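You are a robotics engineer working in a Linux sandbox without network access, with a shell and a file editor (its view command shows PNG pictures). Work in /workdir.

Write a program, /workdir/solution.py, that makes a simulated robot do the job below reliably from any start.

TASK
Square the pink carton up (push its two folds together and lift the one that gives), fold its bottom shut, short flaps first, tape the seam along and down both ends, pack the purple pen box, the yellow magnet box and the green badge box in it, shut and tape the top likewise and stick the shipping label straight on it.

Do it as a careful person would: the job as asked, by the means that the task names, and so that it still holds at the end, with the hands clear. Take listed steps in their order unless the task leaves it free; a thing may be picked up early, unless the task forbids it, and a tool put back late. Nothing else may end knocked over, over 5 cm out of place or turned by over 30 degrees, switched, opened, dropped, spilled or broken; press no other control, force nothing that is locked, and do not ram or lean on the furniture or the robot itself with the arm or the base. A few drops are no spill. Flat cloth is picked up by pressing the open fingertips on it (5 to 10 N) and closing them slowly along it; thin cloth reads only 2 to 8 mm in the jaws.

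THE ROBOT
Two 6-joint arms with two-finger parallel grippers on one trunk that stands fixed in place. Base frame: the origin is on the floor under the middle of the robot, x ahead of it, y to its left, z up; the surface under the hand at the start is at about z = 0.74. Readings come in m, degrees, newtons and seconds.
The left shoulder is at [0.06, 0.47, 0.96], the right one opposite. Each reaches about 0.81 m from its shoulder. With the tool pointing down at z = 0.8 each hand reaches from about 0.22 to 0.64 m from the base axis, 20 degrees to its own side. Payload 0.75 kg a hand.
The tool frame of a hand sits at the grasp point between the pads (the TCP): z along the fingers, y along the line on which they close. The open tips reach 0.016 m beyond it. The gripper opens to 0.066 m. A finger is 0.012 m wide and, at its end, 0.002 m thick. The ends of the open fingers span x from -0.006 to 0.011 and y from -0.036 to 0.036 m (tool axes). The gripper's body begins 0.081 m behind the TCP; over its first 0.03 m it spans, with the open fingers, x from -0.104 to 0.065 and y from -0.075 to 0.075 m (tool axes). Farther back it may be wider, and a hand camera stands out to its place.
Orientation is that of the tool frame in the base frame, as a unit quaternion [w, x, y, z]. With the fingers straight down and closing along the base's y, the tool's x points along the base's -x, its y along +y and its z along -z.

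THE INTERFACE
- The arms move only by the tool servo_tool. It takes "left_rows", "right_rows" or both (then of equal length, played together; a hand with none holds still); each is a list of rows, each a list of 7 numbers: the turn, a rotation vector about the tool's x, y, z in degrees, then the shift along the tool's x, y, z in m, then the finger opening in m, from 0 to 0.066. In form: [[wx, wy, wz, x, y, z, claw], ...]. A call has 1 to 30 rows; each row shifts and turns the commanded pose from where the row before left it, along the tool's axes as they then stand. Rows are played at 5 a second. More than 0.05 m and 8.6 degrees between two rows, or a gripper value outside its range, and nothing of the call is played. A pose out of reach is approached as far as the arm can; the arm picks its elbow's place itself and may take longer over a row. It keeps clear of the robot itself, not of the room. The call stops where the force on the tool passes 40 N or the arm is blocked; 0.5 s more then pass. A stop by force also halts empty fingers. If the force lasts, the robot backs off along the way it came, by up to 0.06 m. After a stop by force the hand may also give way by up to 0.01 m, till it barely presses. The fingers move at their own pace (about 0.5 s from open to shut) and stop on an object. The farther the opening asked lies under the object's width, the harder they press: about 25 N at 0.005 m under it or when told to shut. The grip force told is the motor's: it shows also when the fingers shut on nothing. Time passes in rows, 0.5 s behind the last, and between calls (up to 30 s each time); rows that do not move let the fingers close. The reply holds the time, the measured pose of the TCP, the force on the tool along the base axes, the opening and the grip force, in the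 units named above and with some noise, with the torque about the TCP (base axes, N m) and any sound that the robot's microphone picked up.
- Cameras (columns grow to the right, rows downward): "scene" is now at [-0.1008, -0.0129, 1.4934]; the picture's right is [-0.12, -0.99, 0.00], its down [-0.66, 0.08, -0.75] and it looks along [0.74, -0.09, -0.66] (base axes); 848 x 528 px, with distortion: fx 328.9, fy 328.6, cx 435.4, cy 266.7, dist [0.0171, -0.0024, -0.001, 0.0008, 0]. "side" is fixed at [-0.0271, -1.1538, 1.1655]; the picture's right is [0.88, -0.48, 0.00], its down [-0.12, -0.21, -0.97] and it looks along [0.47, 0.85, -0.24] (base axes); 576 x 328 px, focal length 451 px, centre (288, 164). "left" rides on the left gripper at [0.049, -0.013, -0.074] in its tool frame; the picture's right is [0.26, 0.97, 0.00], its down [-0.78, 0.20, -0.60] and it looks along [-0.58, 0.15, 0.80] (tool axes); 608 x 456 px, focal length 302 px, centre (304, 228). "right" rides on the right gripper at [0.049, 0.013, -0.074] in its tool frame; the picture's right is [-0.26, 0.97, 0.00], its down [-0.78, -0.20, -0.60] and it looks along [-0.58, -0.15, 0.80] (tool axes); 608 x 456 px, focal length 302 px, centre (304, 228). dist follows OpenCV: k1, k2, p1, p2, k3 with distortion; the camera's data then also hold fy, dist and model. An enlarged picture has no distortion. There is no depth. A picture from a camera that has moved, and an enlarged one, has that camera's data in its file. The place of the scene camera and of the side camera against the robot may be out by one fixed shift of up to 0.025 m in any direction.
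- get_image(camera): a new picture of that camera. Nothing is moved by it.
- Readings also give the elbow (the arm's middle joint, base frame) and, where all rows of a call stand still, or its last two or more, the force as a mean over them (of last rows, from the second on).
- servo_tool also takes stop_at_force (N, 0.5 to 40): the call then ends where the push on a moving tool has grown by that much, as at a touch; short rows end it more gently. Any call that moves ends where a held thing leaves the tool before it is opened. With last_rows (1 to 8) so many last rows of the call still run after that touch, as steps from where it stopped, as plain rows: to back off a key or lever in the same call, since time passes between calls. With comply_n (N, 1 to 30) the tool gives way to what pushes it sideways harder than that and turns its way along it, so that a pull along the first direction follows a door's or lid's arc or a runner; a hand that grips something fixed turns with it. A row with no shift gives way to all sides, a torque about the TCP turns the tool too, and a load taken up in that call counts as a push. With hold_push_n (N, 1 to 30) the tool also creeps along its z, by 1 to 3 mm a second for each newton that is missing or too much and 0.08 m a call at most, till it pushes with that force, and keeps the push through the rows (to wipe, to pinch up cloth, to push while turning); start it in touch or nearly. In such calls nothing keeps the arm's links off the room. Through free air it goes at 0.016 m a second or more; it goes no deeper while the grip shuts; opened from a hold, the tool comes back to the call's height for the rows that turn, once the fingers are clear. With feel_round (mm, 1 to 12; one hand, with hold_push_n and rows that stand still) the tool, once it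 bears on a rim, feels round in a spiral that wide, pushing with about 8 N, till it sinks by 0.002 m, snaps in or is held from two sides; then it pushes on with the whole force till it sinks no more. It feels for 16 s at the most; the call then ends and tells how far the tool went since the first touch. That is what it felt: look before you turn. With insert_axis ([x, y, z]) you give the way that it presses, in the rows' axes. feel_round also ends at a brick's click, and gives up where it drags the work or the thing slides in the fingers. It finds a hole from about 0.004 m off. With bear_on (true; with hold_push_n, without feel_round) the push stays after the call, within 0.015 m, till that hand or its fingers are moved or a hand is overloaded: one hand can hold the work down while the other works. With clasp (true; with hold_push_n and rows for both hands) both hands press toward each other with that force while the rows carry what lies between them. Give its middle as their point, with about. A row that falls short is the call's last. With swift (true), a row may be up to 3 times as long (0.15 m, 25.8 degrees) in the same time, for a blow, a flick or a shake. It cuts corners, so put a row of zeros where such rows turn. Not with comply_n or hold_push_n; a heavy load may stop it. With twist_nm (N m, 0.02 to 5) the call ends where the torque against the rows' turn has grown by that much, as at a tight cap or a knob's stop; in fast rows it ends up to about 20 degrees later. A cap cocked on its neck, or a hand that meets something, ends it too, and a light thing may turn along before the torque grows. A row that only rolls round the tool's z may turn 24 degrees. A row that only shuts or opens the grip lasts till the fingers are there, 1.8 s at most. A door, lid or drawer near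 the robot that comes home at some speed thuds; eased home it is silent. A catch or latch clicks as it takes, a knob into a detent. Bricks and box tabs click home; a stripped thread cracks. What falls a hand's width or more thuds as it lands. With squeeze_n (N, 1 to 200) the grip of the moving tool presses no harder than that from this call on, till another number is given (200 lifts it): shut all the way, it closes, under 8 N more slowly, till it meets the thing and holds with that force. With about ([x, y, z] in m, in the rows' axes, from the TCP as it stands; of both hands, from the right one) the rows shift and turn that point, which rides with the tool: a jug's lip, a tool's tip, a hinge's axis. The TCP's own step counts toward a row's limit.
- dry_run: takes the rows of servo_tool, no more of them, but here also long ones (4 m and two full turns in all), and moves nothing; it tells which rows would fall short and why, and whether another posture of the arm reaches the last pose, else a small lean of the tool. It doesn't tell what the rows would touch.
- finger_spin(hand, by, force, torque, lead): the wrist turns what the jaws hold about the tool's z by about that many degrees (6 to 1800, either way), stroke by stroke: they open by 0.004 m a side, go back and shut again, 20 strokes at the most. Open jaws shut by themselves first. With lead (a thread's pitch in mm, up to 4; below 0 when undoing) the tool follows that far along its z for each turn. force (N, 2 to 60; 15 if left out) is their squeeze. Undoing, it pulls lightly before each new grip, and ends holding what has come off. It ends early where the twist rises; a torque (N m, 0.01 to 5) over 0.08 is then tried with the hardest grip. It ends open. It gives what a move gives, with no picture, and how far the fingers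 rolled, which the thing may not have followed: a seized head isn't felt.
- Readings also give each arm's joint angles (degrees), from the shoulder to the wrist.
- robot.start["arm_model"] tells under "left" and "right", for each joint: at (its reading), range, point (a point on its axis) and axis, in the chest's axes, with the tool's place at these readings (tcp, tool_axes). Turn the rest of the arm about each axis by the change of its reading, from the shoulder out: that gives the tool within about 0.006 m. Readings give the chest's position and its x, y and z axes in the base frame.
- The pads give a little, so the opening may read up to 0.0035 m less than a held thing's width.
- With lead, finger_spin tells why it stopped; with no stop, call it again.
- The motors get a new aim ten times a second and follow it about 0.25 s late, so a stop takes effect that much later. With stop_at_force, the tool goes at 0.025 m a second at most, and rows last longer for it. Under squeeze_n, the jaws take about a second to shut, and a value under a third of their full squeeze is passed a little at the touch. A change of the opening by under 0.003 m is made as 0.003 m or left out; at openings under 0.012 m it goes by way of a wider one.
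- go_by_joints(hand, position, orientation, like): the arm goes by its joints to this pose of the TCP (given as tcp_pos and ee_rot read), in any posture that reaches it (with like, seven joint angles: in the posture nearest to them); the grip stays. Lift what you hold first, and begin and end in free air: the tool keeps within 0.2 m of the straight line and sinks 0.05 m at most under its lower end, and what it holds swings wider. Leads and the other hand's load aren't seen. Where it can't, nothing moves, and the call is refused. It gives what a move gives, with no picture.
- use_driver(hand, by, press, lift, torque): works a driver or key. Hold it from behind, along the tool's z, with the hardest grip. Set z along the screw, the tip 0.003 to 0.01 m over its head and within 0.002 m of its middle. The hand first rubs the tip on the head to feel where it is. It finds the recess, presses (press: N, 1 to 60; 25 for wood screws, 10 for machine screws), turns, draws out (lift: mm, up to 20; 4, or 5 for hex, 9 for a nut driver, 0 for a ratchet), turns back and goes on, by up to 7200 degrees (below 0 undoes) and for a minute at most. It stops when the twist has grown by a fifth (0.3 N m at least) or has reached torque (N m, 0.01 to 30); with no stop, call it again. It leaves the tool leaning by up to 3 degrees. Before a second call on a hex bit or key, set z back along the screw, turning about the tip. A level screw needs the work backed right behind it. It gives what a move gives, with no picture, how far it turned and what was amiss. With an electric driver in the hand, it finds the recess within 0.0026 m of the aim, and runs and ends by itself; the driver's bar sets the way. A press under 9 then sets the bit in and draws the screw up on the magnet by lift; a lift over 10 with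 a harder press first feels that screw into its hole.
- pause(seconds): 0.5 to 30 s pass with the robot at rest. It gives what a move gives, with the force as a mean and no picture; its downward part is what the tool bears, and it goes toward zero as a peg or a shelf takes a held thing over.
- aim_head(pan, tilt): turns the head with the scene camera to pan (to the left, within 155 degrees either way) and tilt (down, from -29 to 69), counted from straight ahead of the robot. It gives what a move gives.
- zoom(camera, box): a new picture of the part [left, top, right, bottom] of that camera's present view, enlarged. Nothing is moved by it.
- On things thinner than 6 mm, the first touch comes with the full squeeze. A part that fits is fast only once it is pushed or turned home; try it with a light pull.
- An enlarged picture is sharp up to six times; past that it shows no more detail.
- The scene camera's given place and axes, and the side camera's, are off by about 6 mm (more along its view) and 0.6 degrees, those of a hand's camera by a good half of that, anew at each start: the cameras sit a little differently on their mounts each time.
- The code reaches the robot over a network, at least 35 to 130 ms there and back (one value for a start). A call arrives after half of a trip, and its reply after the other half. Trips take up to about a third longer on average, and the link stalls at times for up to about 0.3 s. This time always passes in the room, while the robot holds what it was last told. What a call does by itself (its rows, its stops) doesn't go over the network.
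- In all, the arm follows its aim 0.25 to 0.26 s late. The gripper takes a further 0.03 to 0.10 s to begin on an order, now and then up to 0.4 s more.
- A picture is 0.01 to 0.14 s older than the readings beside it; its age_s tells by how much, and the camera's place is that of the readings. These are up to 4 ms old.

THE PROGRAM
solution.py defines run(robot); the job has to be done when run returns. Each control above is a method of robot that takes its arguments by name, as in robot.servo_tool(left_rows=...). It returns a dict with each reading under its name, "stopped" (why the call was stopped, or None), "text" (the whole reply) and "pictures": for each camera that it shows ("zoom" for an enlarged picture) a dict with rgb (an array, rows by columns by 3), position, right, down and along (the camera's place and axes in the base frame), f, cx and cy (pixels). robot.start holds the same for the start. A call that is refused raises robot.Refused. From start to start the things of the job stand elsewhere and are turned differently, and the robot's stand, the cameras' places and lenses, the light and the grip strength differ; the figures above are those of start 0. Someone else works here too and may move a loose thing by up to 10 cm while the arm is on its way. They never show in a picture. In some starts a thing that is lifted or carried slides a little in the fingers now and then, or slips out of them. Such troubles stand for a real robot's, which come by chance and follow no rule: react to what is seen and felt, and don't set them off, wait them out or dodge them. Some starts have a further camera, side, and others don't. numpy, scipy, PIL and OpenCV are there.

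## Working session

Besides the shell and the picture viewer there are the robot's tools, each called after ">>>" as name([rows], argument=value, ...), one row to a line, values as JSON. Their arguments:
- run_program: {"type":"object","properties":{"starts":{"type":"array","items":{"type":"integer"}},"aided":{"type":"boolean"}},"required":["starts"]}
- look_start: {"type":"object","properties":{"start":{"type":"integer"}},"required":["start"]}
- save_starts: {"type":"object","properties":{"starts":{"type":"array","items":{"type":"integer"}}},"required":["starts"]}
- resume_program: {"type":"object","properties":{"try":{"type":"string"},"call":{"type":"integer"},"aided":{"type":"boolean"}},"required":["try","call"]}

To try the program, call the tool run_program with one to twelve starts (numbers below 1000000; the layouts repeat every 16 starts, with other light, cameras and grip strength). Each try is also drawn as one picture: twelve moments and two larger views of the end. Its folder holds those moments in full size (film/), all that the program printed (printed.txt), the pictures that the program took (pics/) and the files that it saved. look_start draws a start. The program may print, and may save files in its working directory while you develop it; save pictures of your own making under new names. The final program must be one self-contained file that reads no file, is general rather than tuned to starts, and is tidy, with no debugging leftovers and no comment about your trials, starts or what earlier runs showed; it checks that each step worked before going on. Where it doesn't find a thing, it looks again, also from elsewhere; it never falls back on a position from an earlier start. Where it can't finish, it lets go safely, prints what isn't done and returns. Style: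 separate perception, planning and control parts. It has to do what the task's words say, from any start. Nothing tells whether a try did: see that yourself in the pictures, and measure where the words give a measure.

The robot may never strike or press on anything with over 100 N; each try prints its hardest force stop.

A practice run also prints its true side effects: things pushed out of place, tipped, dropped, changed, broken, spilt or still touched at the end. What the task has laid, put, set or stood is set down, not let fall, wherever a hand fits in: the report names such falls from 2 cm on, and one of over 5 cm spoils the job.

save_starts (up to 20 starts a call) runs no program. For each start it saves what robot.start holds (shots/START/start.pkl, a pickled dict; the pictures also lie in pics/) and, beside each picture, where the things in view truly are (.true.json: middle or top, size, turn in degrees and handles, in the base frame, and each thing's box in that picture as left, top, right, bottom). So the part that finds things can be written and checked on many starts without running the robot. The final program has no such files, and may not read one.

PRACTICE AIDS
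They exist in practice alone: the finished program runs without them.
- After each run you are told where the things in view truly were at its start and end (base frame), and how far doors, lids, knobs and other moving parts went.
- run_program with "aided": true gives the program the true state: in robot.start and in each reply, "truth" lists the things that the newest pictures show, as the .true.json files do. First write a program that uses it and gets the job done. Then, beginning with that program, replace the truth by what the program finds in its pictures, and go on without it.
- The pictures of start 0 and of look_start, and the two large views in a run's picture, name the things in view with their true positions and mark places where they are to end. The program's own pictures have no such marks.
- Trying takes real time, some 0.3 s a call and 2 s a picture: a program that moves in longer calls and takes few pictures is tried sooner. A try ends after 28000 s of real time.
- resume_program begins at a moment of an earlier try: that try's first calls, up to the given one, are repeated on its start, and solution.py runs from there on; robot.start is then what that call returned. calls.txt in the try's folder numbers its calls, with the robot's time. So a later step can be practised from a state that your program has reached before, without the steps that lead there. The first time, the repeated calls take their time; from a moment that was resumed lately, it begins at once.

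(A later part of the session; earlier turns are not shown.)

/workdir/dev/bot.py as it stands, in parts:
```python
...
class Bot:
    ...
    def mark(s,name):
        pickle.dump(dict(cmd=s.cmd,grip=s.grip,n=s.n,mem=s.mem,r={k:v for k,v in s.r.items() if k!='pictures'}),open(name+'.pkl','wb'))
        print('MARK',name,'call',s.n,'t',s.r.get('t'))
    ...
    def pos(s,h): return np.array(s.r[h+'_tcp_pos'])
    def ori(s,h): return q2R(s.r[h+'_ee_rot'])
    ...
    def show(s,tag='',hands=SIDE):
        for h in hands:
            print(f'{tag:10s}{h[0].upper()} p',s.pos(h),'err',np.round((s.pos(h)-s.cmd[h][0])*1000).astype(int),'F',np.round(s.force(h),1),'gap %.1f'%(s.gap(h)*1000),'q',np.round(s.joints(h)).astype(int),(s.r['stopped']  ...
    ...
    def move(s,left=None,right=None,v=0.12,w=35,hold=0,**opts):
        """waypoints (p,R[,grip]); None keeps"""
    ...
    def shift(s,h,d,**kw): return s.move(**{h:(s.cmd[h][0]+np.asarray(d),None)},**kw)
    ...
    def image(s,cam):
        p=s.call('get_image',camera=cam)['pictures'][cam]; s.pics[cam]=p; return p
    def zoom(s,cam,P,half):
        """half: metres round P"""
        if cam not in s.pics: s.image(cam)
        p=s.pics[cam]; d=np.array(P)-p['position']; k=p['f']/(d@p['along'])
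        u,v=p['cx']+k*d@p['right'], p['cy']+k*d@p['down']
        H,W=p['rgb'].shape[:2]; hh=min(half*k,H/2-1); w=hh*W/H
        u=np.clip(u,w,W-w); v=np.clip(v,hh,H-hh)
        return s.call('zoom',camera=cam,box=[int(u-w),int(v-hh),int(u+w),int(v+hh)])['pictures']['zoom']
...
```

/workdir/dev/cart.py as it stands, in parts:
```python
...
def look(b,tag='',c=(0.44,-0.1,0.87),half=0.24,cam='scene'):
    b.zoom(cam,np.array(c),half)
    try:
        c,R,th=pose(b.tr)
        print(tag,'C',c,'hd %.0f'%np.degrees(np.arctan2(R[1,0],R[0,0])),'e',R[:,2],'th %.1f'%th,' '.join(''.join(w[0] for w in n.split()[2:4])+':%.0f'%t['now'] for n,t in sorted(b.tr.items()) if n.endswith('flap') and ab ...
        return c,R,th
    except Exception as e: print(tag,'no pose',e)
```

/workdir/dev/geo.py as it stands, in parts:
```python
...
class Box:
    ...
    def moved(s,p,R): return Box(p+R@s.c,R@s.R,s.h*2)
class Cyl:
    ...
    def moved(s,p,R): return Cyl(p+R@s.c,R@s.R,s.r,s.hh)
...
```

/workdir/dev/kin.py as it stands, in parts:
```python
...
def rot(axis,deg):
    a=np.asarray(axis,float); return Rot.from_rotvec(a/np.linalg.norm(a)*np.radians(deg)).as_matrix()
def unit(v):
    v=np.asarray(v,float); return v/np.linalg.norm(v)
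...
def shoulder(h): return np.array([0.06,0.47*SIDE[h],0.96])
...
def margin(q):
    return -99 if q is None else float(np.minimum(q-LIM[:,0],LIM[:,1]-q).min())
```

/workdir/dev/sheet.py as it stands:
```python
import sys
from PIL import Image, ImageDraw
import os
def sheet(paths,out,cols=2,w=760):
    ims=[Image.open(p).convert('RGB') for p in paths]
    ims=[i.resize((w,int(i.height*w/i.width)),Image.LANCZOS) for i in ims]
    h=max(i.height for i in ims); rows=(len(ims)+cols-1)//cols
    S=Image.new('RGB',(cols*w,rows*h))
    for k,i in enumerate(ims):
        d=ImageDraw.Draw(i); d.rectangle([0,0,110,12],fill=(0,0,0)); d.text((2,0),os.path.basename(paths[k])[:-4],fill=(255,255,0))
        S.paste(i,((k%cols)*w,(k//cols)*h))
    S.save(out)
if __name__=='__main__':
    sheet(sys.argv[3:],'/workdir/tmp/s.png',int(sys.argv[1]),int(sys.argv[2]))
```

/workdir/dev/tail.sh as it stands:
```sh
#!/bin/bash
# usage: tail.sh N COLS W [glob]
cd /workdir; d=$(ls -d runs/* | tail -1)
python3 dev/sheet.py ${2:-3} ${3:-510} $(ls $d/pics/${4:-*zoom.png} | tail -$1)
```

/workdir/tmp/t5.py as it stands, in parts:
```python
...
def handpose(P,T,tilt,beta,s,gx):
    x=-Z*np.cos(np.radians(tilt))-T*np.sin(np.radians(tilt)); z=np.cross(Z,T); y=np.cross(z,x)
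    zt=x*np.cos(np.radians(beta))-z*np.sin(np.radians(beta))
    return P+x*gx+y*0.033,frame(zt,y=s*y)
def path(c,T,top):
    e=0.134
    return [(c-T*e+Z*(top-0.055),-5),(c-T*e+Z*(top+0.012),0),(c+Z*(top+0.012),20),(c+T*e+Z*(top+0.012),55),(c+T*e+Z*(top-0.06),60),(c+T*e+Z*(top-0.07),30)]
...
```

View /workdir/tmp/s.png

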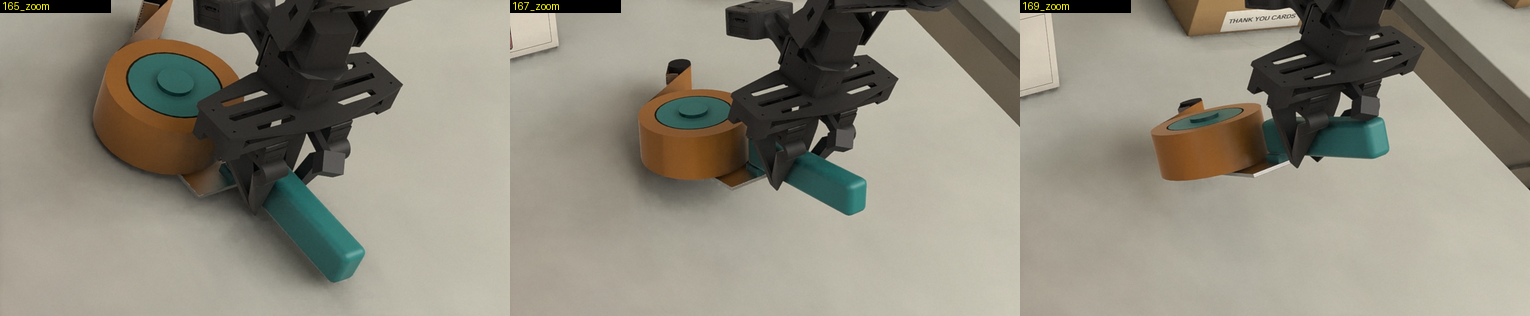

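```bash
cd /workdir
cat > dev/gunx.py <<'EOF'
from bot import *
from geo import *
def gunname(b): return [n for n in b.tr if 'gun' in n][0]
def inhand(b):
    t=b.tr[gunname(b)]; R=b.ori('right'); p=b.pos('right')
    c=R.T@(t['centre']-p); h=R.T@(t['handles'][0]-p)
    d=c-h; x=unit(d-Y*0.0175); y=unit(Y-x*x[1]); G=np.column_stack([x,y,np.cross(x,y)])
    return h+G@[0.235,-0.033,0],G
def truegun(b,T):
    """roller, tilt; assumes the gun's plane is upright"""
    t=b.tr[gunname(b)]; c=np.array(t['centre']); h=np.array(t['handles'][0]); d=c-h
    tilt=np.degrees(np.arctan2(-d@T,-d[2])-np.arctan2(0.0175,0.0935))
    x=unit(d)*1.0; z=unit(np.cross(np.cross(d,np.cross(Z,T)),d)); x=rot(z,-np.degrees(np.arctan2(0.0175,0.0935)))@x; y=np.cross(z,x)
    return h+x*0.235-y*0.033,tilt,np.degrees(np.arcsin(z[2]))
def handfor(gp,gR,P,T,tilt):
    """hand pose with roller at P, travel T, handle leaning forward by tilt"""
    x=-Z*np.cos(np.radians(tilt))-T*np.sin(np.radians(tilt)); z=np.cross(Z,T); W=np.column_stack([x,np.cross(z,x),z])
    R=W@gR.T; return P-R@gp,R
def roller(b,gp): return b.pos('right')+b.ori('right')@gp
EOF
cat > solution.py <<'EOF'
import sys; sys.path.insert(0,'/workdir/dev')
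from cart import *
from gunx import *
def run(robot):
    b=Bot(robot,'/workdir/runs/037_start11/gripped.pkl')
    b.image('scene'); c,Rc,th=look(b,'start')
    u=unit(Rc[:,0]*[1,1,0]); a=np.cross(Z,u); T=-u
    b.shift('left',-Z*0.014)
    p0,R0=b.cmd['right']; ws=[]
    for t in np.linspace(0,1,11)[1:]:
        r=90*t; s,co=np.sin(np.radians(r)),np.cos(np.radians(r))
        p=p0+(np.array([0.42,-0.42,0])-p0)*t; p[2]=0.746+0.216*s+0.019*co+max(0,r-50)*0.002
        ws.append((p,rot(Z,10-100*t)@rot(Y,r)@rot(Z,-10)@R0))
    b.move(right=ws,w=25,hold=2); b.show('up'); b.zoom('scene',(0.42,-0.42,0.95),0.2)
    gp,gR=inhand(b); print(gp,gR[:,0]); b.mem.update(gp=gp,gR=gR,c=c,u=u)
    W=c+u*0.136
    def go(P,tilt,tag,**kw):
        b.move(right=handfor(gp,gR,P+Z*0.018,T,tilt),hold=2,**kw); b.show(tag,['right']); look(b,tag,c=(0.5,-0.1,0.95),half=0.2); P,tl,ro=truegun(b,T); print('    roller',(P-c)@[u,a,Z][0:3].__class__([u,a,Z]).__getitem__(0) if 0 else np.array([u,a,Z])@(P-c),'tilt %.0f roll %.0f'%(tl,ro),[n for n in b.tr if not n.startswith('pink') and 'box' not in n and 'gun' not in n and 'label' not in n])
    b.move(right=handfor(gp,gR,W+u*0.03-a*0.13+Z*0.02,T,5))
    go(W+u*0.02,5,'near'); b.mark('near')
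    go(W-u*0.012,5,'press',v=0.03); b.zoom('side',W,0.15)
    go(W-u*0.012+Z*0.03,5,'up',v=0.03); b.zoom('side',W,0.15)
    go(W-u*0.008+Z*0.062,10,'corner',v=0.03); b.zoom('side',W,0.15)
    go(W-u*0.04+Z*0.058,10,'top',v=0.03); b.zoom('side',W,0.15)
    go(W-u*0.09+Z*0.058,10,'top',v=0.03); b.zoom('side',W,0.15)
    b.mark('third')
EOF
```

```text
(no output)
```

>>> resume_program(try="037_start11", call=131, aided=true)

```text
start 11: the program ran to its end; ended at 274 s after 25 calls; force stops 0; side effects: order carton back bottom is still touched; order carton front bottom is still touched; order gun is still touched; picture: runs/038_start11/film.png
truly, at the start (base frame, m): pink carton middle [0.461, -0.084, 0.742], turned -97.0 degrees; purple pen box middle [0.489, 0.245, 0.755], turned -160.0 degrees; pink carton inside top [0.417, -0.079, 0.828], turned -97.0 degrees; yellow magnet box middle [0.353, 0.112, 0.756], turned 101.0 degrees; green badge box middle [0.497, 0.152, 0.758], turned 174.0 degrees; shipping label middle [0.648, 0.115, 0.815], turned -118.0 degrees; pink carton front bottom flap middle [0.368, -0.073, 0.742], turned to 0.0 degrees (shut 90.0, open 0.0); pink carton left bottom flap middle [0.376, -0.038, 0.749], turned to 0.0 degrees (shut 90.0, open 0.0); pink carton back bottom flap middle [0.347, -0.241, 0.752], turned to 0.0 degrees (shut 90.0, open 0.0); pink carton left wall middle [0.466, -0.05, 0.749], turned to 2.0 degrees (shut 90.0, open 0.0); pink carton back wall middle [0.44, -0.253, 0.752], turned to 178.0 degrees (shut 90.0, open 0.0); pink carton left top flap middle [0.555, -0.061, 0.749], turned to 0.0 degrees (shut 90.0, open 0.0); pink carton front top flap middle [0.554, -0.096, 0.742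], turned to 0.0 degrees (shut 90.0, open 0.0); pink carton back top flap middle [0.533, -0.265, 0.752], turned to 0.0 degrees (shut 90.0, open 0.0)
truly, at the end (base frame, m): pink carton middle [0.406, -0.191, 0.885], turned -2.0 degrees; purple pen box middle [0.489, 0.245, 0.755], turned -160.0 degrees; pink carton inside top [0.406, -0.104, 0.929], turned -2.0 degrees; yellow magnet box middle [0.352, 0.118, 0.756], turned 103.0 degrees; green badge box middle [0.481, 0.143, 0.758], turned 173.0 degrees; shipping label middle [0.648, 0.115, 0.815], turned -118.0 degrees; pink carton left bottom flap middle [0.331, -0.103, 0.926], turned to 89.7 degrees (shut 90.0, open 0.0); pink carton front bottom flap middle [0.404, -0.147, 0.937], turned to 88.4 degrees (shut 90.0, open 0.0); pink carton back bottom flap middle [0.414, -0.06, 0.936], turned to 89.6 degrees (shut 90.0, open 0.0); pink carton left wall middle [0.291, -0.099, 0.876], turned to 87.7 degrees (shut 90.0, open 0.0); teal tape gun middle [0.538, -0.124, 1.083], turned -2.0 degrees; pink carton back wall middle [0.419, -0.018, 0.885], turned to 92.3 degrees (shut 90.0, open 0.0); pink carton right bottom flap middle [0.488, -0.105, 0.938], turned to 89.7 degrees (shut 90.0, open 0.0); pink carton left top flap middle [0.299, -0.1, 0.786], turned to 1.2 degrees (shut 90.0, open 0.0); pink carton front top flap middle [0.414, -0.19, 0.792], turned to 2.1 degrees (shut 90.0, open 0.0); pink carton right wall middle [0.534, -0.109, 0.895], turned to 87.7 degrees (shut 90.0, open 0.0)
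truly, parts that move: pink carton front bottom flap turns from 90 (shut) to 0 (open) degrees: 0 at the start, 0 to 90.3 on the way, 88.4 at the end; pink carton left bottom flap turns from 90 (shut) to 0 (open) degrees: 0 at the start, 0 to 90 on the way, 89.7 at the end; pink carton back bottom flap turns from 90 (shut) to 0 (open) degrees: 0 at the start, 0 to 89.7 on the way, 89.6 at the end; pink carton left wall turns from 90 (shut) to 0 (open) degrees: 2 at the start, 2 to 87.7 on the way, 87.7 at the end; pink carton back wall turns from 90 (shut) to 0 (open) degrees: 178 at the start, 92.3 to 178 on the way, 92.3 at the end; pink carton left top flap turns from 90 (shut) to 0 (open) degrees: 0 at the start, 0 to 1.2 on the way, 1.2 at the end; pink carton front top flap turns from 90 (shut) to 0 (open) degrees: 0 at the start, 0 to 2.1 on the way, 2.1 at the end; pink carton back top flap turns from 90 (shut) to 0 (open) degrees: 0 at the start, -0.1 to 1.8 on the way, -0 at the end
start C [ 0.429 -0.104  0.876] hd -3 e [-0.001 -0.     1.   ] th 87.7 bb:85 fb:87 lb:90 rb:90
up        L p [ 0.351 -0.101  0.95 ] err [ 2 -3 16] F [ 0.2 -0.4  7.1] gap 66.1 q [ 71  36  69 -42  40  62] 
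up        R p [ 0.424 -0.422  1.032] err [  4  -2 -10] F [ 3.2 -1.2 -5. ] gap 21.7 q [-22  21 108  75 108  52] 
[-0.199 -0.046  0.054] [-0.956 -0.055  0.289]
near      R p [ 0.605 -0.112  1.086] err [  3  -6 -20] F [-6.9 -1.8 -5.3] gap 21.7 q [18 46 39 69 71 96] 
near C [ 0.429 -0.105  0.876] hd -3 e [-0.001  0.     1.   ] th 87.7 bb:84 fb:86 lb:90 rb:90
    roller [ 0.153 -0.014 -0.003] tilt 4 roll 3 []
MARK near call 140 t 261.7
press     R p [ 0.584 -0.114  1.073] err [ 14 -10 -32] F [ 9.4  1.6 -3.8] gap 21.7 q [18 39 55 70 67 88] 
press C [ 0.429 -0.105  0.876] hd -3 e [0.    0.002 1.   ] th 87.7 bb:84 fb:86 lb:90 rb:90
    roller [ 0.135 -0.017 -0.015] tilt 4 roll 3 []
up        R p [ 0.583 -0.113  1.106] err [ 14  -9 -29] F [-1.  -1.2 -5.8] gap 21.7 q [18 39 49 69 69 94] 
up C [ 0.429 -0.105  0.876] hd -3 e [-0.001  0.     1.   ] th 87.7 bb:84 fb:86 lb:90 rb:90
    roller [ 0.136 -0.014  0.017] tilt 5 roll 2 []
corner    R p [ 0.569 -0.108  1.135] err [ 14  -4 -33] F [ 6.6  1.9 -3.2] gap 21.7 q [20 35 50 67 68 94] 
corner C [ 0.429 -0.105  0.876] hd -3 e [-0.001  0.     1.   ] th 87.7 bb:84 fb:86 lb:90 rb:90
    roller [ 0.138 -0.009  0.046] tilt 9 roll 2 []
top       R p [ 0.547 -0.117  1.136] err [ 24 -14 -28] F [ 9.5  1.3 -3. ] gap 22.0 q [20 27 62 68 64 88] 
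top C [ 0.427 -0.105  0.877] hd -3 e [-0.009  0.001  1.   ] th 87.7 bb:85 fb:86 lb:90 rb:90
    roller [ 0.135 -0.014  0.047] tilt 14 roll 1 []
top       R p [ 0.501 -0.119  1.142] err [ 28 -19 -22] F [10.7  1.  -3. ] gap 23.4 q [22 17 78 71 60 82] 
top C [ 0.413 -0.104  0.885] hd -2 e [-0.078  0.008  0.997] th 87.7 bb:90 fb:88 ft:2 lb:90 rb:90
    roller [ 0.116 -0.013  0.056] tilt 22 roll -1 []
MARK third call 156 t 273.5
```

```bash
cd /workdir; dev/tail.sh 12 3 510
```

```text
(no output)
```

View /workdir/tmp/s.png

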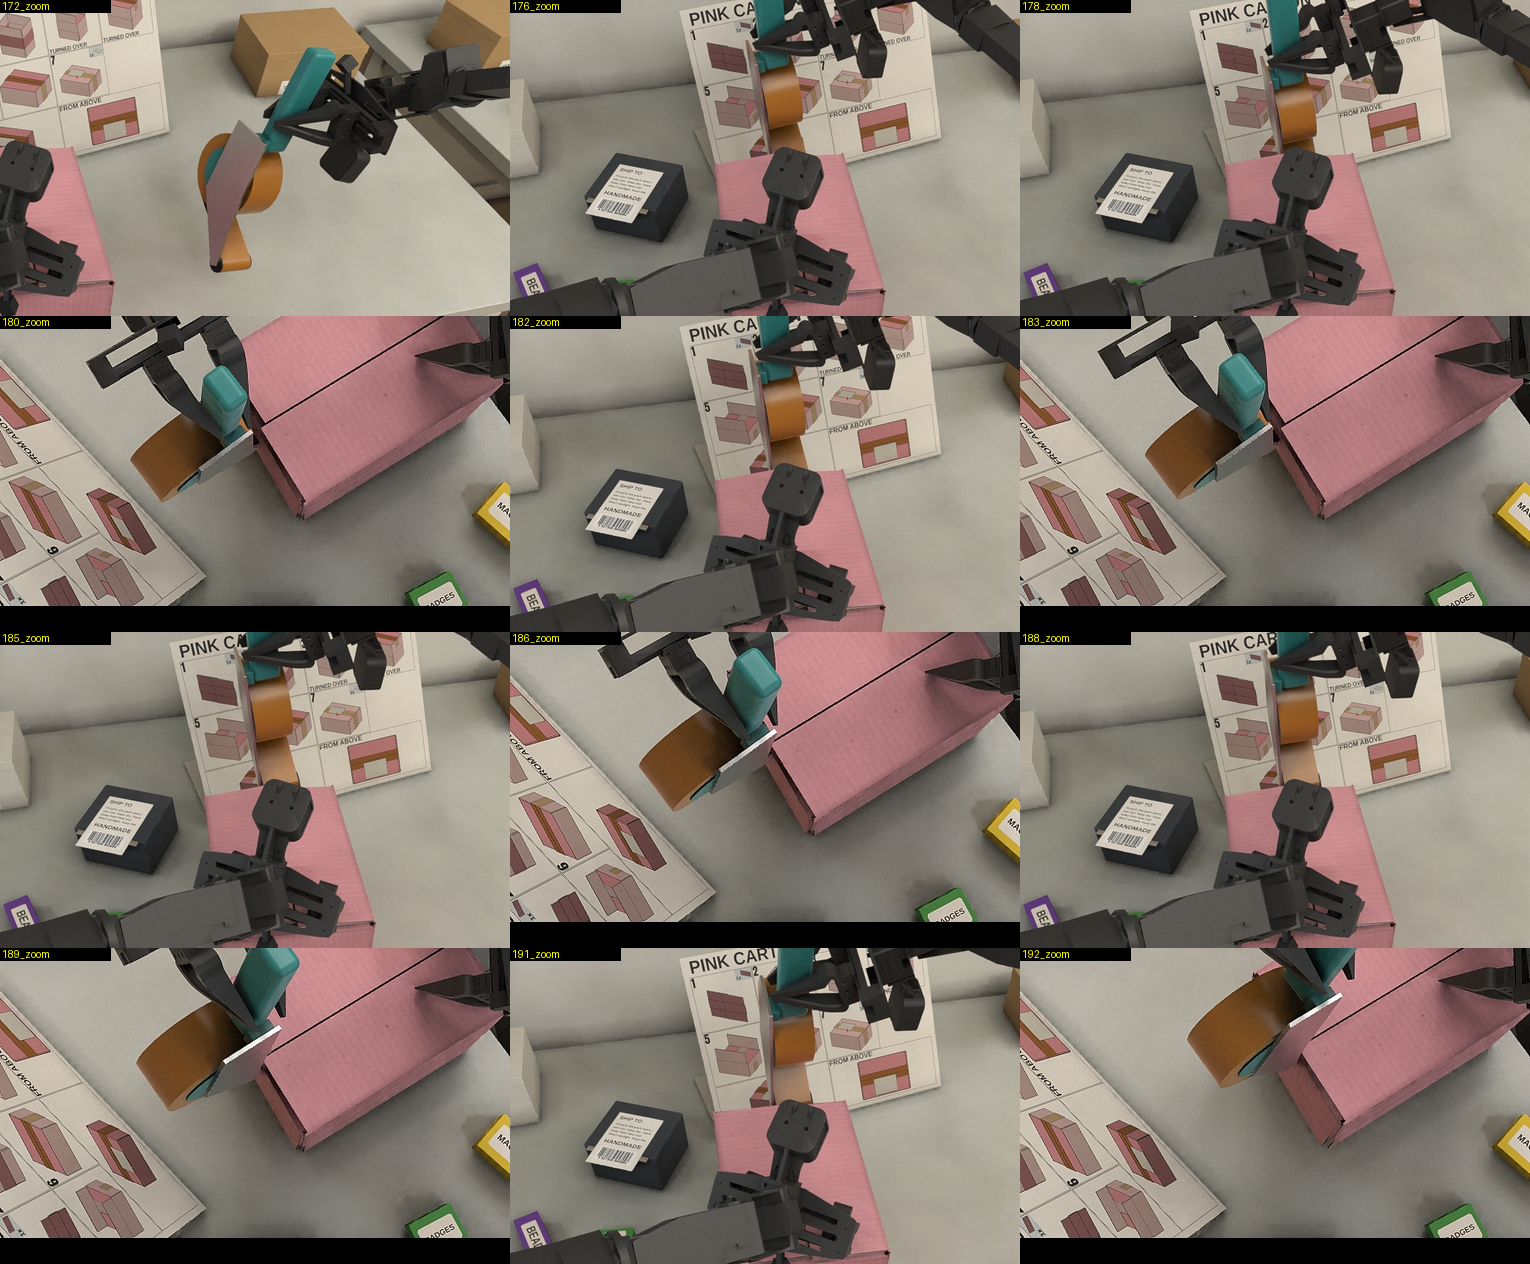

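```bash
cd /workdir
cat > solution.py <<'EOF'
import sys; sys.path.insert(0,'/workdir/dev')
from cart import *
from gunx import *
def run(robot):
    b=Bot(robot,'/workdir/runs/038_start11/near.pkl')
    b.image('scene'); gp,gR,c,u=[b.mem[k] for k in ('gp','gR','c','u')]; a=np.cross(Z,u); T=-u
    b.shift('left',-Z*0.008)
    W=c+u*0.136+a*0.014
    def go(P,tilt,tag,**kw):
        b.move(right=handfor(gp,gR,P,T,tilt),hold=2,**kw); b.show(tag,['right']); look(b,tag,c=(0.5,-0.1,0.95),half=0.2,cam='side'); P,tl,ro=truegun(b,T); print('    roller',np.array([u,a,Z])@(P-c),'tilt %.0f roll %.0f'%(tl,ro),[n for n in b.tr if not n.startswith('pink') and 'box' not in n and 'gun' not in n and 'label' not in n])
    go(W-u*0.015+Z*0.025,0,'press',v=0.03)
    go(W-u*0.015+Z*0.07,0,'up',v=0.03)
    go(W-u*0.015+Z*0.095,0,'corner',v=0.03)
    go(W-u*0.04+Z*0.09,5,'top',v=0.03)
    go(W-u*0.07+Z*0.075,10,'top',v=0.03)
    go(W-u*0.11+Z*0.07,10,'top',v=0.03)
    b.mark('third')
    b.zoom('side',W,0.08)
EOF
```

```text
(no output)
```

>>> resume_program(try="038_start11", call=140, aided=true)

```text
start 11: the program ran to its end; ended at 276 s after 16 calls; force stops 0; side effects: order carton back bottom is still touched; order carton front bottom is still touched; order gun is still touched; picture: runs/039_start11/film.png
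truly, at the start (base frame, m): pink carton middle [0.461, -0.084, 0.742], turned -97.0 degrees; purple pen box middle [0.489, 0.245, 0.755], turned -160.0 degrees; pink carton inside top [0.417, -0.079, 0.828], turned -97.0 degrees; yellow magnet box middle [0.353, 0.112, 0.756], turned 101.0 degrees; green badge box middle [0.497, 0.152, 0.758], turned 174.0 degrees; shipping label middle [0.648, 0.115, 0.815], turned -118.0 degrees; pink carton front bottom flap middle [0.368, -0.073, 0.742], turned to 0.0 degrees (shut 90.0, open 0.0); pink carton left bottom flap middle [0.376, -0.038, 0.749], turned to 0.0 degrees (shut 90.0, open 0.0); pink carton back bottom flap middle [0.347, -0.241, 0.752], turned to 0.0 degrees (shut 90.0, open 0.0); pink carton left wall middle [0.466, -0.05, 0.749], turned to 2.0 degrees (shut 90.0, open 0.0); pink carton back wall middle [0.44, -0.253, 0.752], turned to 178.0 degrees (shut 90.0, open 0.0); pink carton left top flap middle [0.555, -0.061, 0.749], turned to 0.0 degrees (shut 90.0, open 0.0); pink carton front top flap middle [0.554, -0.096, 0.742], turned to 0.0 degrees (shut 90.0, open 0.0); pink carton back top flap middle [0.533, -0.265, 0.752], turned to 0.0 degrees (shut 90.0, open 0.0)
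truly, at the end (base frame, m): pink carton middle [0.361, -0.176, 0.876], turned 6.0 degrees; purple pen box middle [0.489, 0.245, 0.755], turned -160.0 degrees; pink carton inside top [0.352, -0.09, 0.921], turned 6.0 degrees; yellow magnet box middle [0.352, 0.118, 0.756], turned 103.0 degrees; green badge box middle [0.481, 0.143, 0.758], turned 173.0 degrees; shipping label middle [0.648, 0.115, 0.815], turned -118.0 degrees; pink carton front bottom flap middle [0.357, -0.133, 0.928], turned to 88.5 degrees (shut 90.0, open 0.0); pink carton back bottom flap middle [0.355, -0.045, 0.929], turned to 87.9 degrees (shut 90.0, open 0.0); pink carton left bottom flap middle [0.278, -0.099, 0.923], turned to 89.7 degrees (shut 90.0, open 0.0); pink carton right bottom flap middle [0.434, -0.08, 0.923], turned to 89.7 degrees (shut 90.0, open 0.0); teal tape gun middle [0.5, -0.092, 1.053], turned 18.0 degrees; pink carton back wall middle [0.35, -0.003, 0.876], turned to 92.3 degrees (shut 90.0, open 0.0); pink carton left wall middle [0.234, -0.101, 0.876], turned to 87.7 degrees (shut 90.0, open 0.0); pink carton right wall middle [0.477, -0.077, 0.876], turned to 87.7 degrees (shut 90.0, open 0.0); pink carton front top flap middle [0.361, -0.175, 0.783], turned to 0.6 degrees (shut 90.0, open 0.0); pink carton back top flap middle [0.35, -0.003, 0.783], turned to -0.0 degrees (shut 90.0, open 0.0)
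truly, parts that move: pink carton front bottom flap turns from 90 (shut) to 0 (open) degrees: 0 at the start, 0 to 88.5 on the way, 88.5 at the end; pink carton left bottom flap turns from 90 (shut) to 0 (open) degrees: 0 at the start, 0 to 90 on the way, 89.7 at the end; pink carton back bottom flap turns from 90 (shut) to 0 (open) degrees: 0 at the start, 0 to 87.9 on the way, 87.9 at the end; pink carton left wall turns from 90 (shut) to 0 (open) degrees: 2 at the start, 2 to 87.7 on the way, 87.7 at the end; pink carton back wall turns from 90 (shut) to 0 (open) degrees: 178 at the start, 92.3 to 178 on the way, 92.3 at the end; pink carton left top flap turns from 90 (shut) to 0 (open) degrees: 0 at the start, 0 to 1.2 on the way, 1.2 at the end; pink carton front top flap turns from 90 (shut) to 0 (open) degrees: 0 at the start, 0 to 1.9 on the way, 0.6 at the end; pink carton back top flap turns from 90 (shut) to 0 (open) degrees: 0 at the start, -0.1 to 0.8 on the way, -0 at the end
press     R p [ 0.601 -0.103  1.084] err [ 16 -12 -26] F [ 5.2  0.6 -3.7] gap 21.3 q [ 19  46  39  68  70 100] 
press C [ 0.429 -0.105  0.876] hd -3 e [-0.001  0.     1.   ] th 87.7 bb:86 fb:87 lb:90 rb:90
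    roller [ 0.136 -0.007 -0.003] tilt -0 roll 3 []
up        R p [ 0.598 -0.101  1.137] err [ 13 -10 -18] F [-3.7 -1.8 -5.3] gap 21.7 q [ 19  51  19  64  76 114] 
up C [ 0.429 -0.105  0.876] hd -3 e [-0.001  0.     1.   ] th 87.7 bb:86 fb:87 lb:90 rb:90
    roller [ 0.135 -0.003  0.049] tilt 0 roll 2 []
   PLAN WARN right 1 [ 0.585 -0.091  1.165] [ 20.13   49.226  19.872  65.062  75.06  114.496] None
   NOTE ['right hand out of reach, approached as far as the arm can: row 2 (row 2: the arm is stretched; short by 0.007 m and 0.0 degrees)']
corner    R p [ 0.597 -0.1    1.143] err [ 11  -8 -37] F [-1.  -0.5 -3.3] gap 21.7 q [ 19  53  14  64  77 117] 
corner C [ 0.429 -0.105  0.876] hd -3 e [-0.001  0.     1.   ] th 87.7 bb:86 fb:88 lb:90 rb:90
    roller [ 0.133 -0.     0.055] tilt 0 roll 2 []
   PLAN WARN right 0 [ 0.58  -0.091  1.18 ] [ 19.1  53.3  14.4  63.7  76.9 117.3] None
top       R p [ 0.562 -0.103  1.126] err [ 20 -14 -52] F [10.3  2.  -2.6] gap 21.7 q [20 33 54 68 66 94] 
top C [ 0.419 -0.094  0.876] hd 2 e [0.    0.002 1.   ] th 87.7 bb:87 fb:88 lb:90 rb:90
    roller [0.127 0.011 0.035] tilt 8 roll -3 []
   NOTE ['heard: rip']
top       R p [ 0.512 -0.098  1.116] err [ 19 -11 -47] F [ 8.2  1.9 -2.7] gap 22.0 q [23 22 75 72 58 81] 
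top C [ 0.398 -0.091  0.876] hd 4 e [0.    0.002 1.   ] th 87.7 bb:88 fb:88 lb:90 rb:90
    roller [0.104 0.023 0.029] tilt 16 roll -5 []
top       R p [ 0.469 -0.093  1.115] err [ 15  -8 -43] F [ 7.1  1.6 -3.4] gap 22.0 q [26 15 86 74 55 77] 
top C [ 0.356 -0.089  0.876] hd 6 e [-0.  0.  1.] th 87.7 bb:88 fb:88 lb:90 rb:90
    roller [0.062 0.029 0.027] tilt 16 roll -5 []
MARK third call 155 t 276.0
```

```bash
cd /workdir; dev/tail.sh 6 3 510
```

```text
(no output)
```

View /workdir/tmp/s.png

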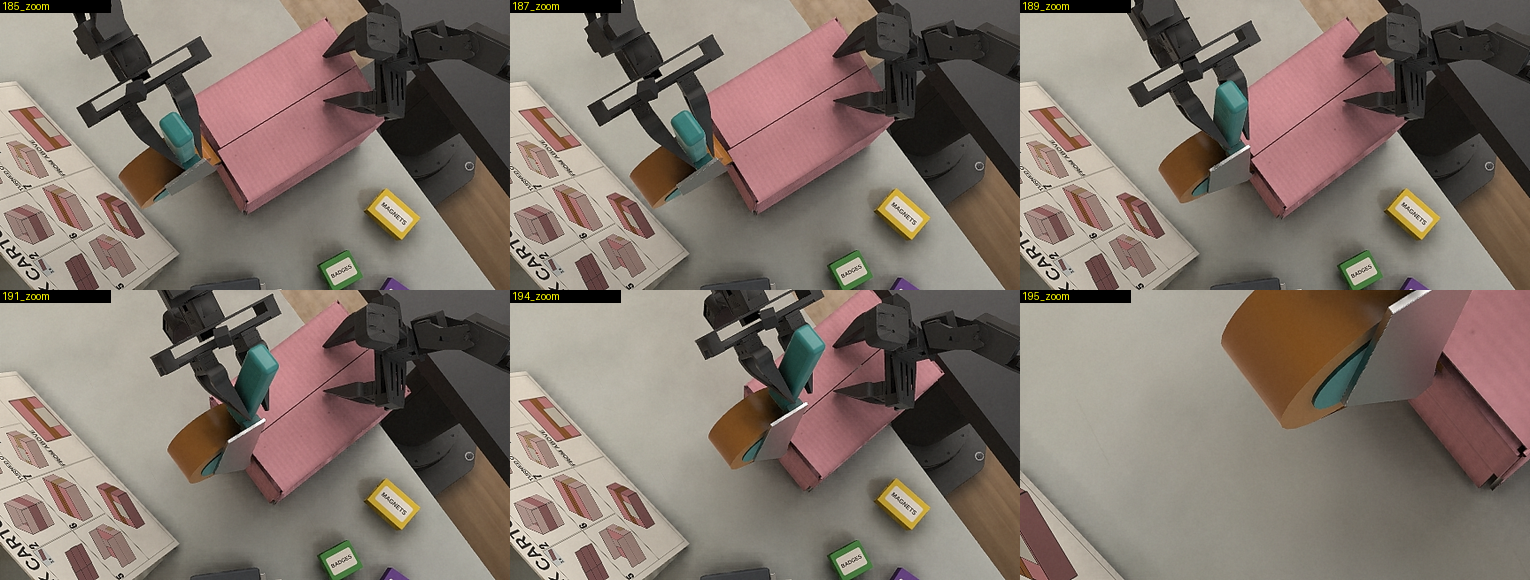

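```bash
cd /workdir
ls shots/*/pics/000_side.png | head -20; python3 dev/sheet.py 3 510 $(ls shots/*/pics/000_side.png | head -9)
```

```text
shots/0/pics/000_side.png
shots/1/pics/000_side.png
shots/10/pics/000_side.png
shots/11/pics/000_side.png
shots/12/pics/000_side.png
shots/13/pics/000_side.png
shots/14/pics/000_side.png
shots/15/pics/000_side.png
shots/2/pics/000_side.png
shots/3/pics/000_side.png
shots/4/pics/000_side.png
shots/5/pics/000_side.png
shots/6/pics/000_side.png
shots/7/pics/000_side.png
shots/8/pics/000_side.png
shots/9/pics/000_side.png
```

View /workdir/tmp/s.png

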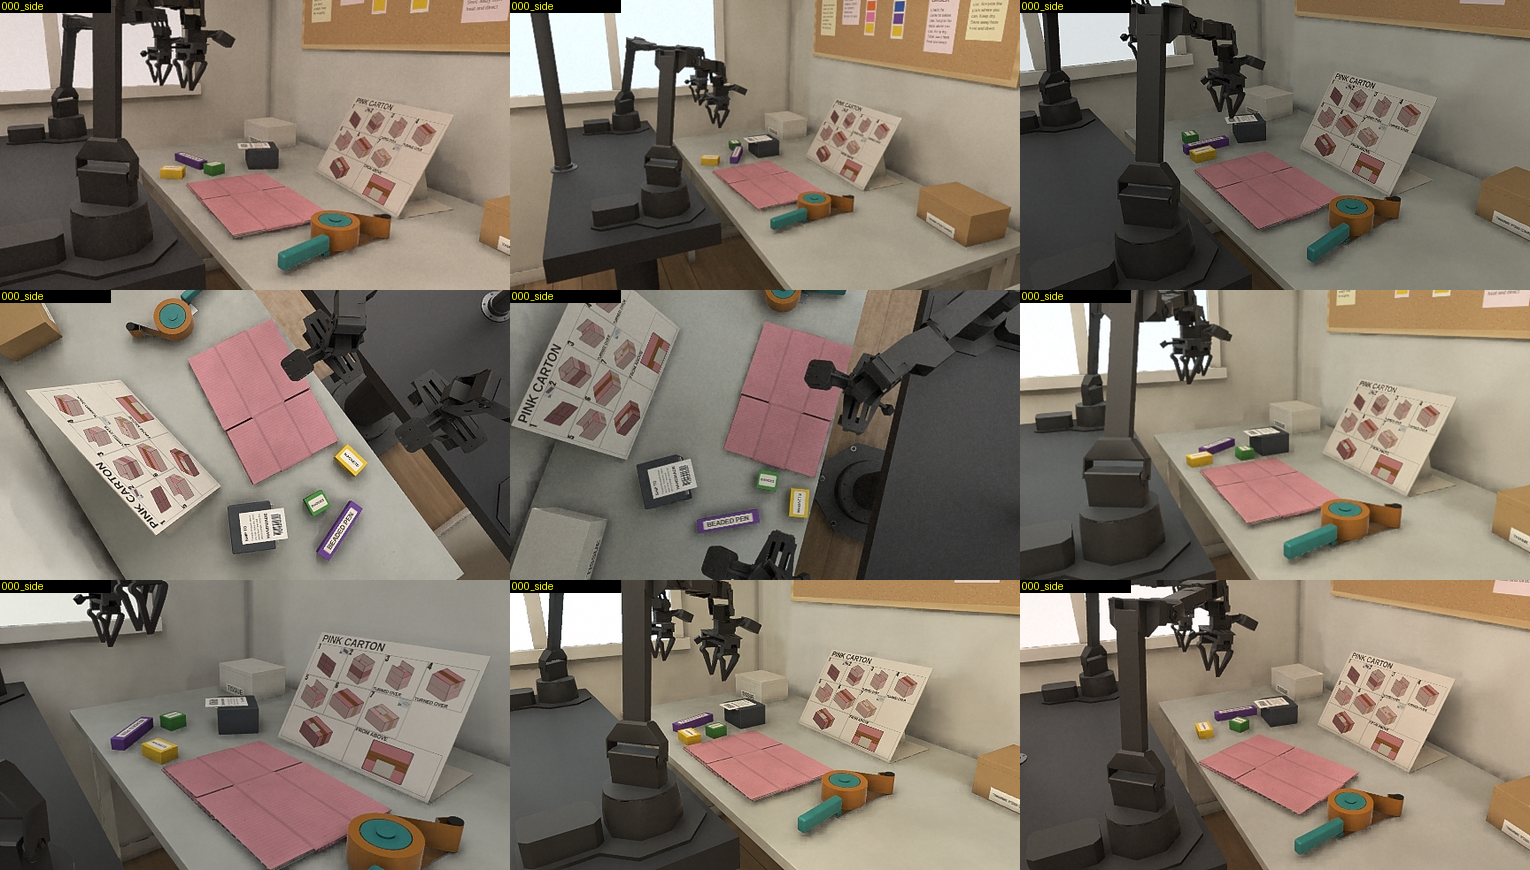

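```bash
cd /workdir
cat > tmp/t7.py <<'EOF'
import sys; sys.path.insert(0,'/workdir/tmp')
from t5 import *
def trace(c,psi,beta,s,gx,top,near=(0,0,90,0,60,0)):
    T=rot(Z,psi)@X; P=path(c,T,top); q=np.array(near,float); out=[]
    for k,((a,ta),(b,tb)) in enumerate(zip(P,P[1:]+P[-1:])):
        for t in np.linspace(0,1,7)[:-1]:
            p,R=handpose(a+(b-a)*t+Z*0.025,T,ta+(tb-ta)*t,beta,s,gx); q1=ik('right',p,R,q)
            if q1 is None: out.append('X'); break
            d=np.abs(q1-q).max() if (k or t) else 0; q=q1
            if t==0: out.append('%s r%.2f'%(np.round(q).astype(int),np.linalg.norm(p-R[:,2]*L3-shoulder('right'))))
            if d>40: out.append('JUMP')
    return out
for s in (1,-1):
  for psi in (140,155,170):
    for top in (0.928,0.845):
      print(s,psi,top,*trace(np.array([0.43,-0.1,0]),psi,85,s,-0.204,top,(0,0,90,60,60,0)))
EOF
python3 tmp/t7.py
```

```text
1 140 0.928 [ 14  13 102 113  40  62] r0.43 [ 17   6  96 100  34  75] r0.45 [ 50  -5 110   8 -11 152] r0.39 JUMP [ 88  14  99  70 -45  65] r0.44 [ 89  24 103  60 -53  76] r0.42 [ 78   9 112  53 -39 107] r0.39
1 140 0.845 [ 14  21 108 126  47  44] r0.40 [ 17  12 106 119  39  51] r0.41 [  50    1  120 -177   27  -23] r0.35 JUMP [  88   22  105 -121   51  -98] r0.42 [  89   34  104 -127   59  -92] r0.42 [  78   19  117 -138   49  -58] r0.37
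1 155 0.928 [14 25 82 97 52 77] r0.49 [15 19 78 89 50 85] r0.51 [ 40  -5 111 113  25  43] r0.39 JUMP [ 87  -2 120  49 -36  83] r0.35 [ 89  10 126  39 -50  94] r0.33 [ 72  -2 127  19 -32 135] r0.32
1 155 0.845 [ 14  32  88 107  55  61] r0.47 [ 15  23  88 101  51  67] r0.48 [ 40   1 120 137  34  16] r0.35 JUMP [  87    8  127 -144   48  -80] r0.32 [  89   23  127 -148   62  -75] r0.32 [  72   10  132 -167   48  -38] r0.30
1 170 0.928 [15 40 56 88 65 90] r0.56 [16 35 52 83 64 96] r0.57 [ 32  -1 106  98  47  54] r0.41 [ 79 -17 136   7 -26 119] r0.28 JUMP [ 82  -4 144   9 -48 114] r0.24 [ 60 -11 137 -31 -35 175] r0.28
1 170 0.845 [15 45 64 93 65 76] r0.54 [16 37 65 90 63 79] r0.54 [ 32   5 116 111  51  34] r0.37 [  79   -5  144 -176   47  -58] r0.24 JUMP [  82   15  147 -173   69  -62] r0.23 JUMP [ 60   3 143 158  53 -18] r0.25
-1 140 0.928 [  14   13  102  113   40 -118] r0.43 [  17    6   96  100   34 -105] r0.45 [ 50  -5 110   8 -11 -28] r0.39 JUMP [  88   14   99   70  -45 -115] r0.44 [  89   24  103   60  -53 -104] r0.42 [ 78   9 112  53 -39 -73] r0.39
-1 140 0.845 [  14   21  108  126   47 -136] r0.40 [  17   12  106  119   39 -129] r0.41 JUMP [  50    1  120 -177   27  157] r0.35 JUMP [  88   22  105 -121   51   82] r0.42 [  89   34  104 -127   59   88] r0.42 [  78   19  117 -138   49  122] r0.37
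-1 155 0.928 [  14   25   82   97   52 -103] r0.49 [ 15  19  78  89  50 -95] r0.51 [  40   -5  111  113   25 -137] r0.39 JUMP [ 87  -2 120  49 -36 -97] r0.35 [ 89  10 126  39 -50 -86] r0.33 [ 72  -2 127  19 -32 -45] r0.32
-1 155 0.845 [  14   32   88  107   55 -119] r0.47 [  15   23   88  101   51 -113] r0.48 [  40    1  120  137   34 -164] r0.35 JUMP JUMP [  87    8  127 -144   48  100] r0.32 [  89   23  127 -148   62  105] r0.32 [  72   10  132 -167   48  142] r0.30
-1 170 0.928 [ 15  40  56  88  65 -90] r0.56 [ 16  35  52  83  64 -84] r0.57 [  32   -1  106   98   47 -126] r0.41 JUMP [  79  -17  136 -173   26  119] r0.28 JUMP [  82   -4  144 -171   48  114] r0.24 JUMP [ 60 -11 137 149  35 175] r0.28
-1 170 0.845 [  15   45   64   93   65 -104] r0.54 [  16   37   65   90   63 -101] r0.54 [  32    5  116  111   51 -146] r0.37 JUMP [  79   -5  144 -176   47  122] r0.24 JUMP [  82   15  147 -173   69  118] r0.23 JUMP [ 60   3 143 158  53 162] r0.25
```

```bash
cd /workdir; cat > tmp/t8.py <<'EOF'
import sys; sys.path.insert(0,'/workdir/tmp')
from t5 import *
def score(c,psi,beta,s,gx,top):
    T=rot(Z,psi)@X; best=None
    P=path(c,T,top); poses=[]
    for (a,ta),(b,tb) in zip(P,P[1:]):
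        for t in np.linspace(0,1,6)[:-1]: poses.append(handpose(a+(b-a)*t+Z*0.025,T,ta+(tb-ta)*t,beta,s,gx))
    for near in ([0,0,90,0,60,0],[0,0,90,150,-60,0],[0,0,90,-150,-60,0]):
        q=np.array(near,float); m=99; first=True; qs=[]
        for p,R in poses:
            w=p-R[:,2]*L3; m=min(m,(0.606-np.linalg.norm(w-shoulder('right')))*700)
            q1=ik('right',p,R,q)
            if q1 is None: m=-99; break
            if not first and np.abs(q1-q).max()>45: m=-99; break
            first=False; q=q1; m=min(m,margin(q),abs(q[4])); qs.append(q)
        if best is None or m>best[0]: best=(m,qs)
    return best
if __name__=='__main__':
  for c in ((0.43,-0.10),(0.41,-0.16)):
    for s in (1,-1):
        print(c,'s',s,'beta',list(range(10,101,10)))
        for psi in range(110,201,10):
            row=[]
            for beta in range(10,101,10):
                r=min(score(np.array([*c,0]),psi,beta,s,-0.204,top)[0] for top in (0.928,0.845))
                row.append('%3d'%r if r>0 else '  .')
            print(psi,' '.join(row))
EOF
python3 tmp/t8.py
```

```text
(0.43, -0.1) s 1 beta [10, 20, 30, 40, 50, 60, 70, 80, 90, 100]
110   .   .   .   .   .   .   .   .   4   4
120   .   .   .   .   .   .   .   .   .   .
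130   .   .   .   .   .   .   .   .   .   .
140   .   .   .   .   .   .   .   .   .   .
150   .   .   .   .   .   .   .   .   .   .
160   .   .   .   .   .   .   .   .   .   .
170   .   .   .   .   .   .   .   .   .  12
180   .   .   .   .   .   .   .   .   3  10
190   .   .   .   .   .   .   .   .   .   .
200   .   .   .   .   .   .   .   .   .   .
(0.43, -0.1) s -1 beta [10, 20, 30, 40, 50, 60, 70, 80, 90, 100]
110   .   .   .   .   .   .   .   .   4   9
120   .   .   .   .   .   .   3   .  18  20
130   .   .   .   .   .  15   2   4  17  28
140   .   .   .  15  27  14   .   .  18  34
150   .   .   .   1  22   .   .   .  21  35
160   .   .   .   .   .   .   .   .  25  29
170   .   .   .   .   .   .   .   .  24  21
180   .   .   .   .   .   .   .   .   3  10
190   .   .   .   .   .   .   .   .   .   .
200   .   .   .   .   .   .   .   .   .   .
(0.41, -0.16) s 1 beta [10, 20, 30, 40, 50, 60, 70, 80, 90, 100]
110   .   .   .   .   .   .   .   .   .   .
120   .   .   .   .   .   .   .   .   .   .
130   .   .   .   .   .   .   .   .   .   .
140   .   .   .   .   .   .   .   .   .   .
150   .   .   .   .   .   .   .   .   .   .
160   .   .   .   .   .   .   .   .   .   .
170   .   .   .   .   .   .   .   .   .  12
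180   .   .   .   .   .   .   .   .  10  14
190   .   .   .   .   .   .   .   .   1   8
200   .   .   .   .   .   .   .   .   .   .
(0.41, -0.16) s -1 beta [10, 20, 30, 40, 50, 60, 70, 80, 90, 100]
110   .   .   .   .   .   .   .   .  18  21
120   .   .   .   .   .  14   4   4  18  28
130   .   .   .  11  25  14   .   .  18  34
140   .   .  20  33  28  12   .   .  19  32
150   .   .   2  22  25   .   .   .  21  27
160   .   .   .   2  20   .   .   .  24  20
170   .   .   .   .   .   .   .   .  18  12
180   .   .   .   .   .   .   .   8  10   8
190   .   .   .   .   .   .   .   .   1   8
200   .   .   .   .   .   .   .   .   .   .
```

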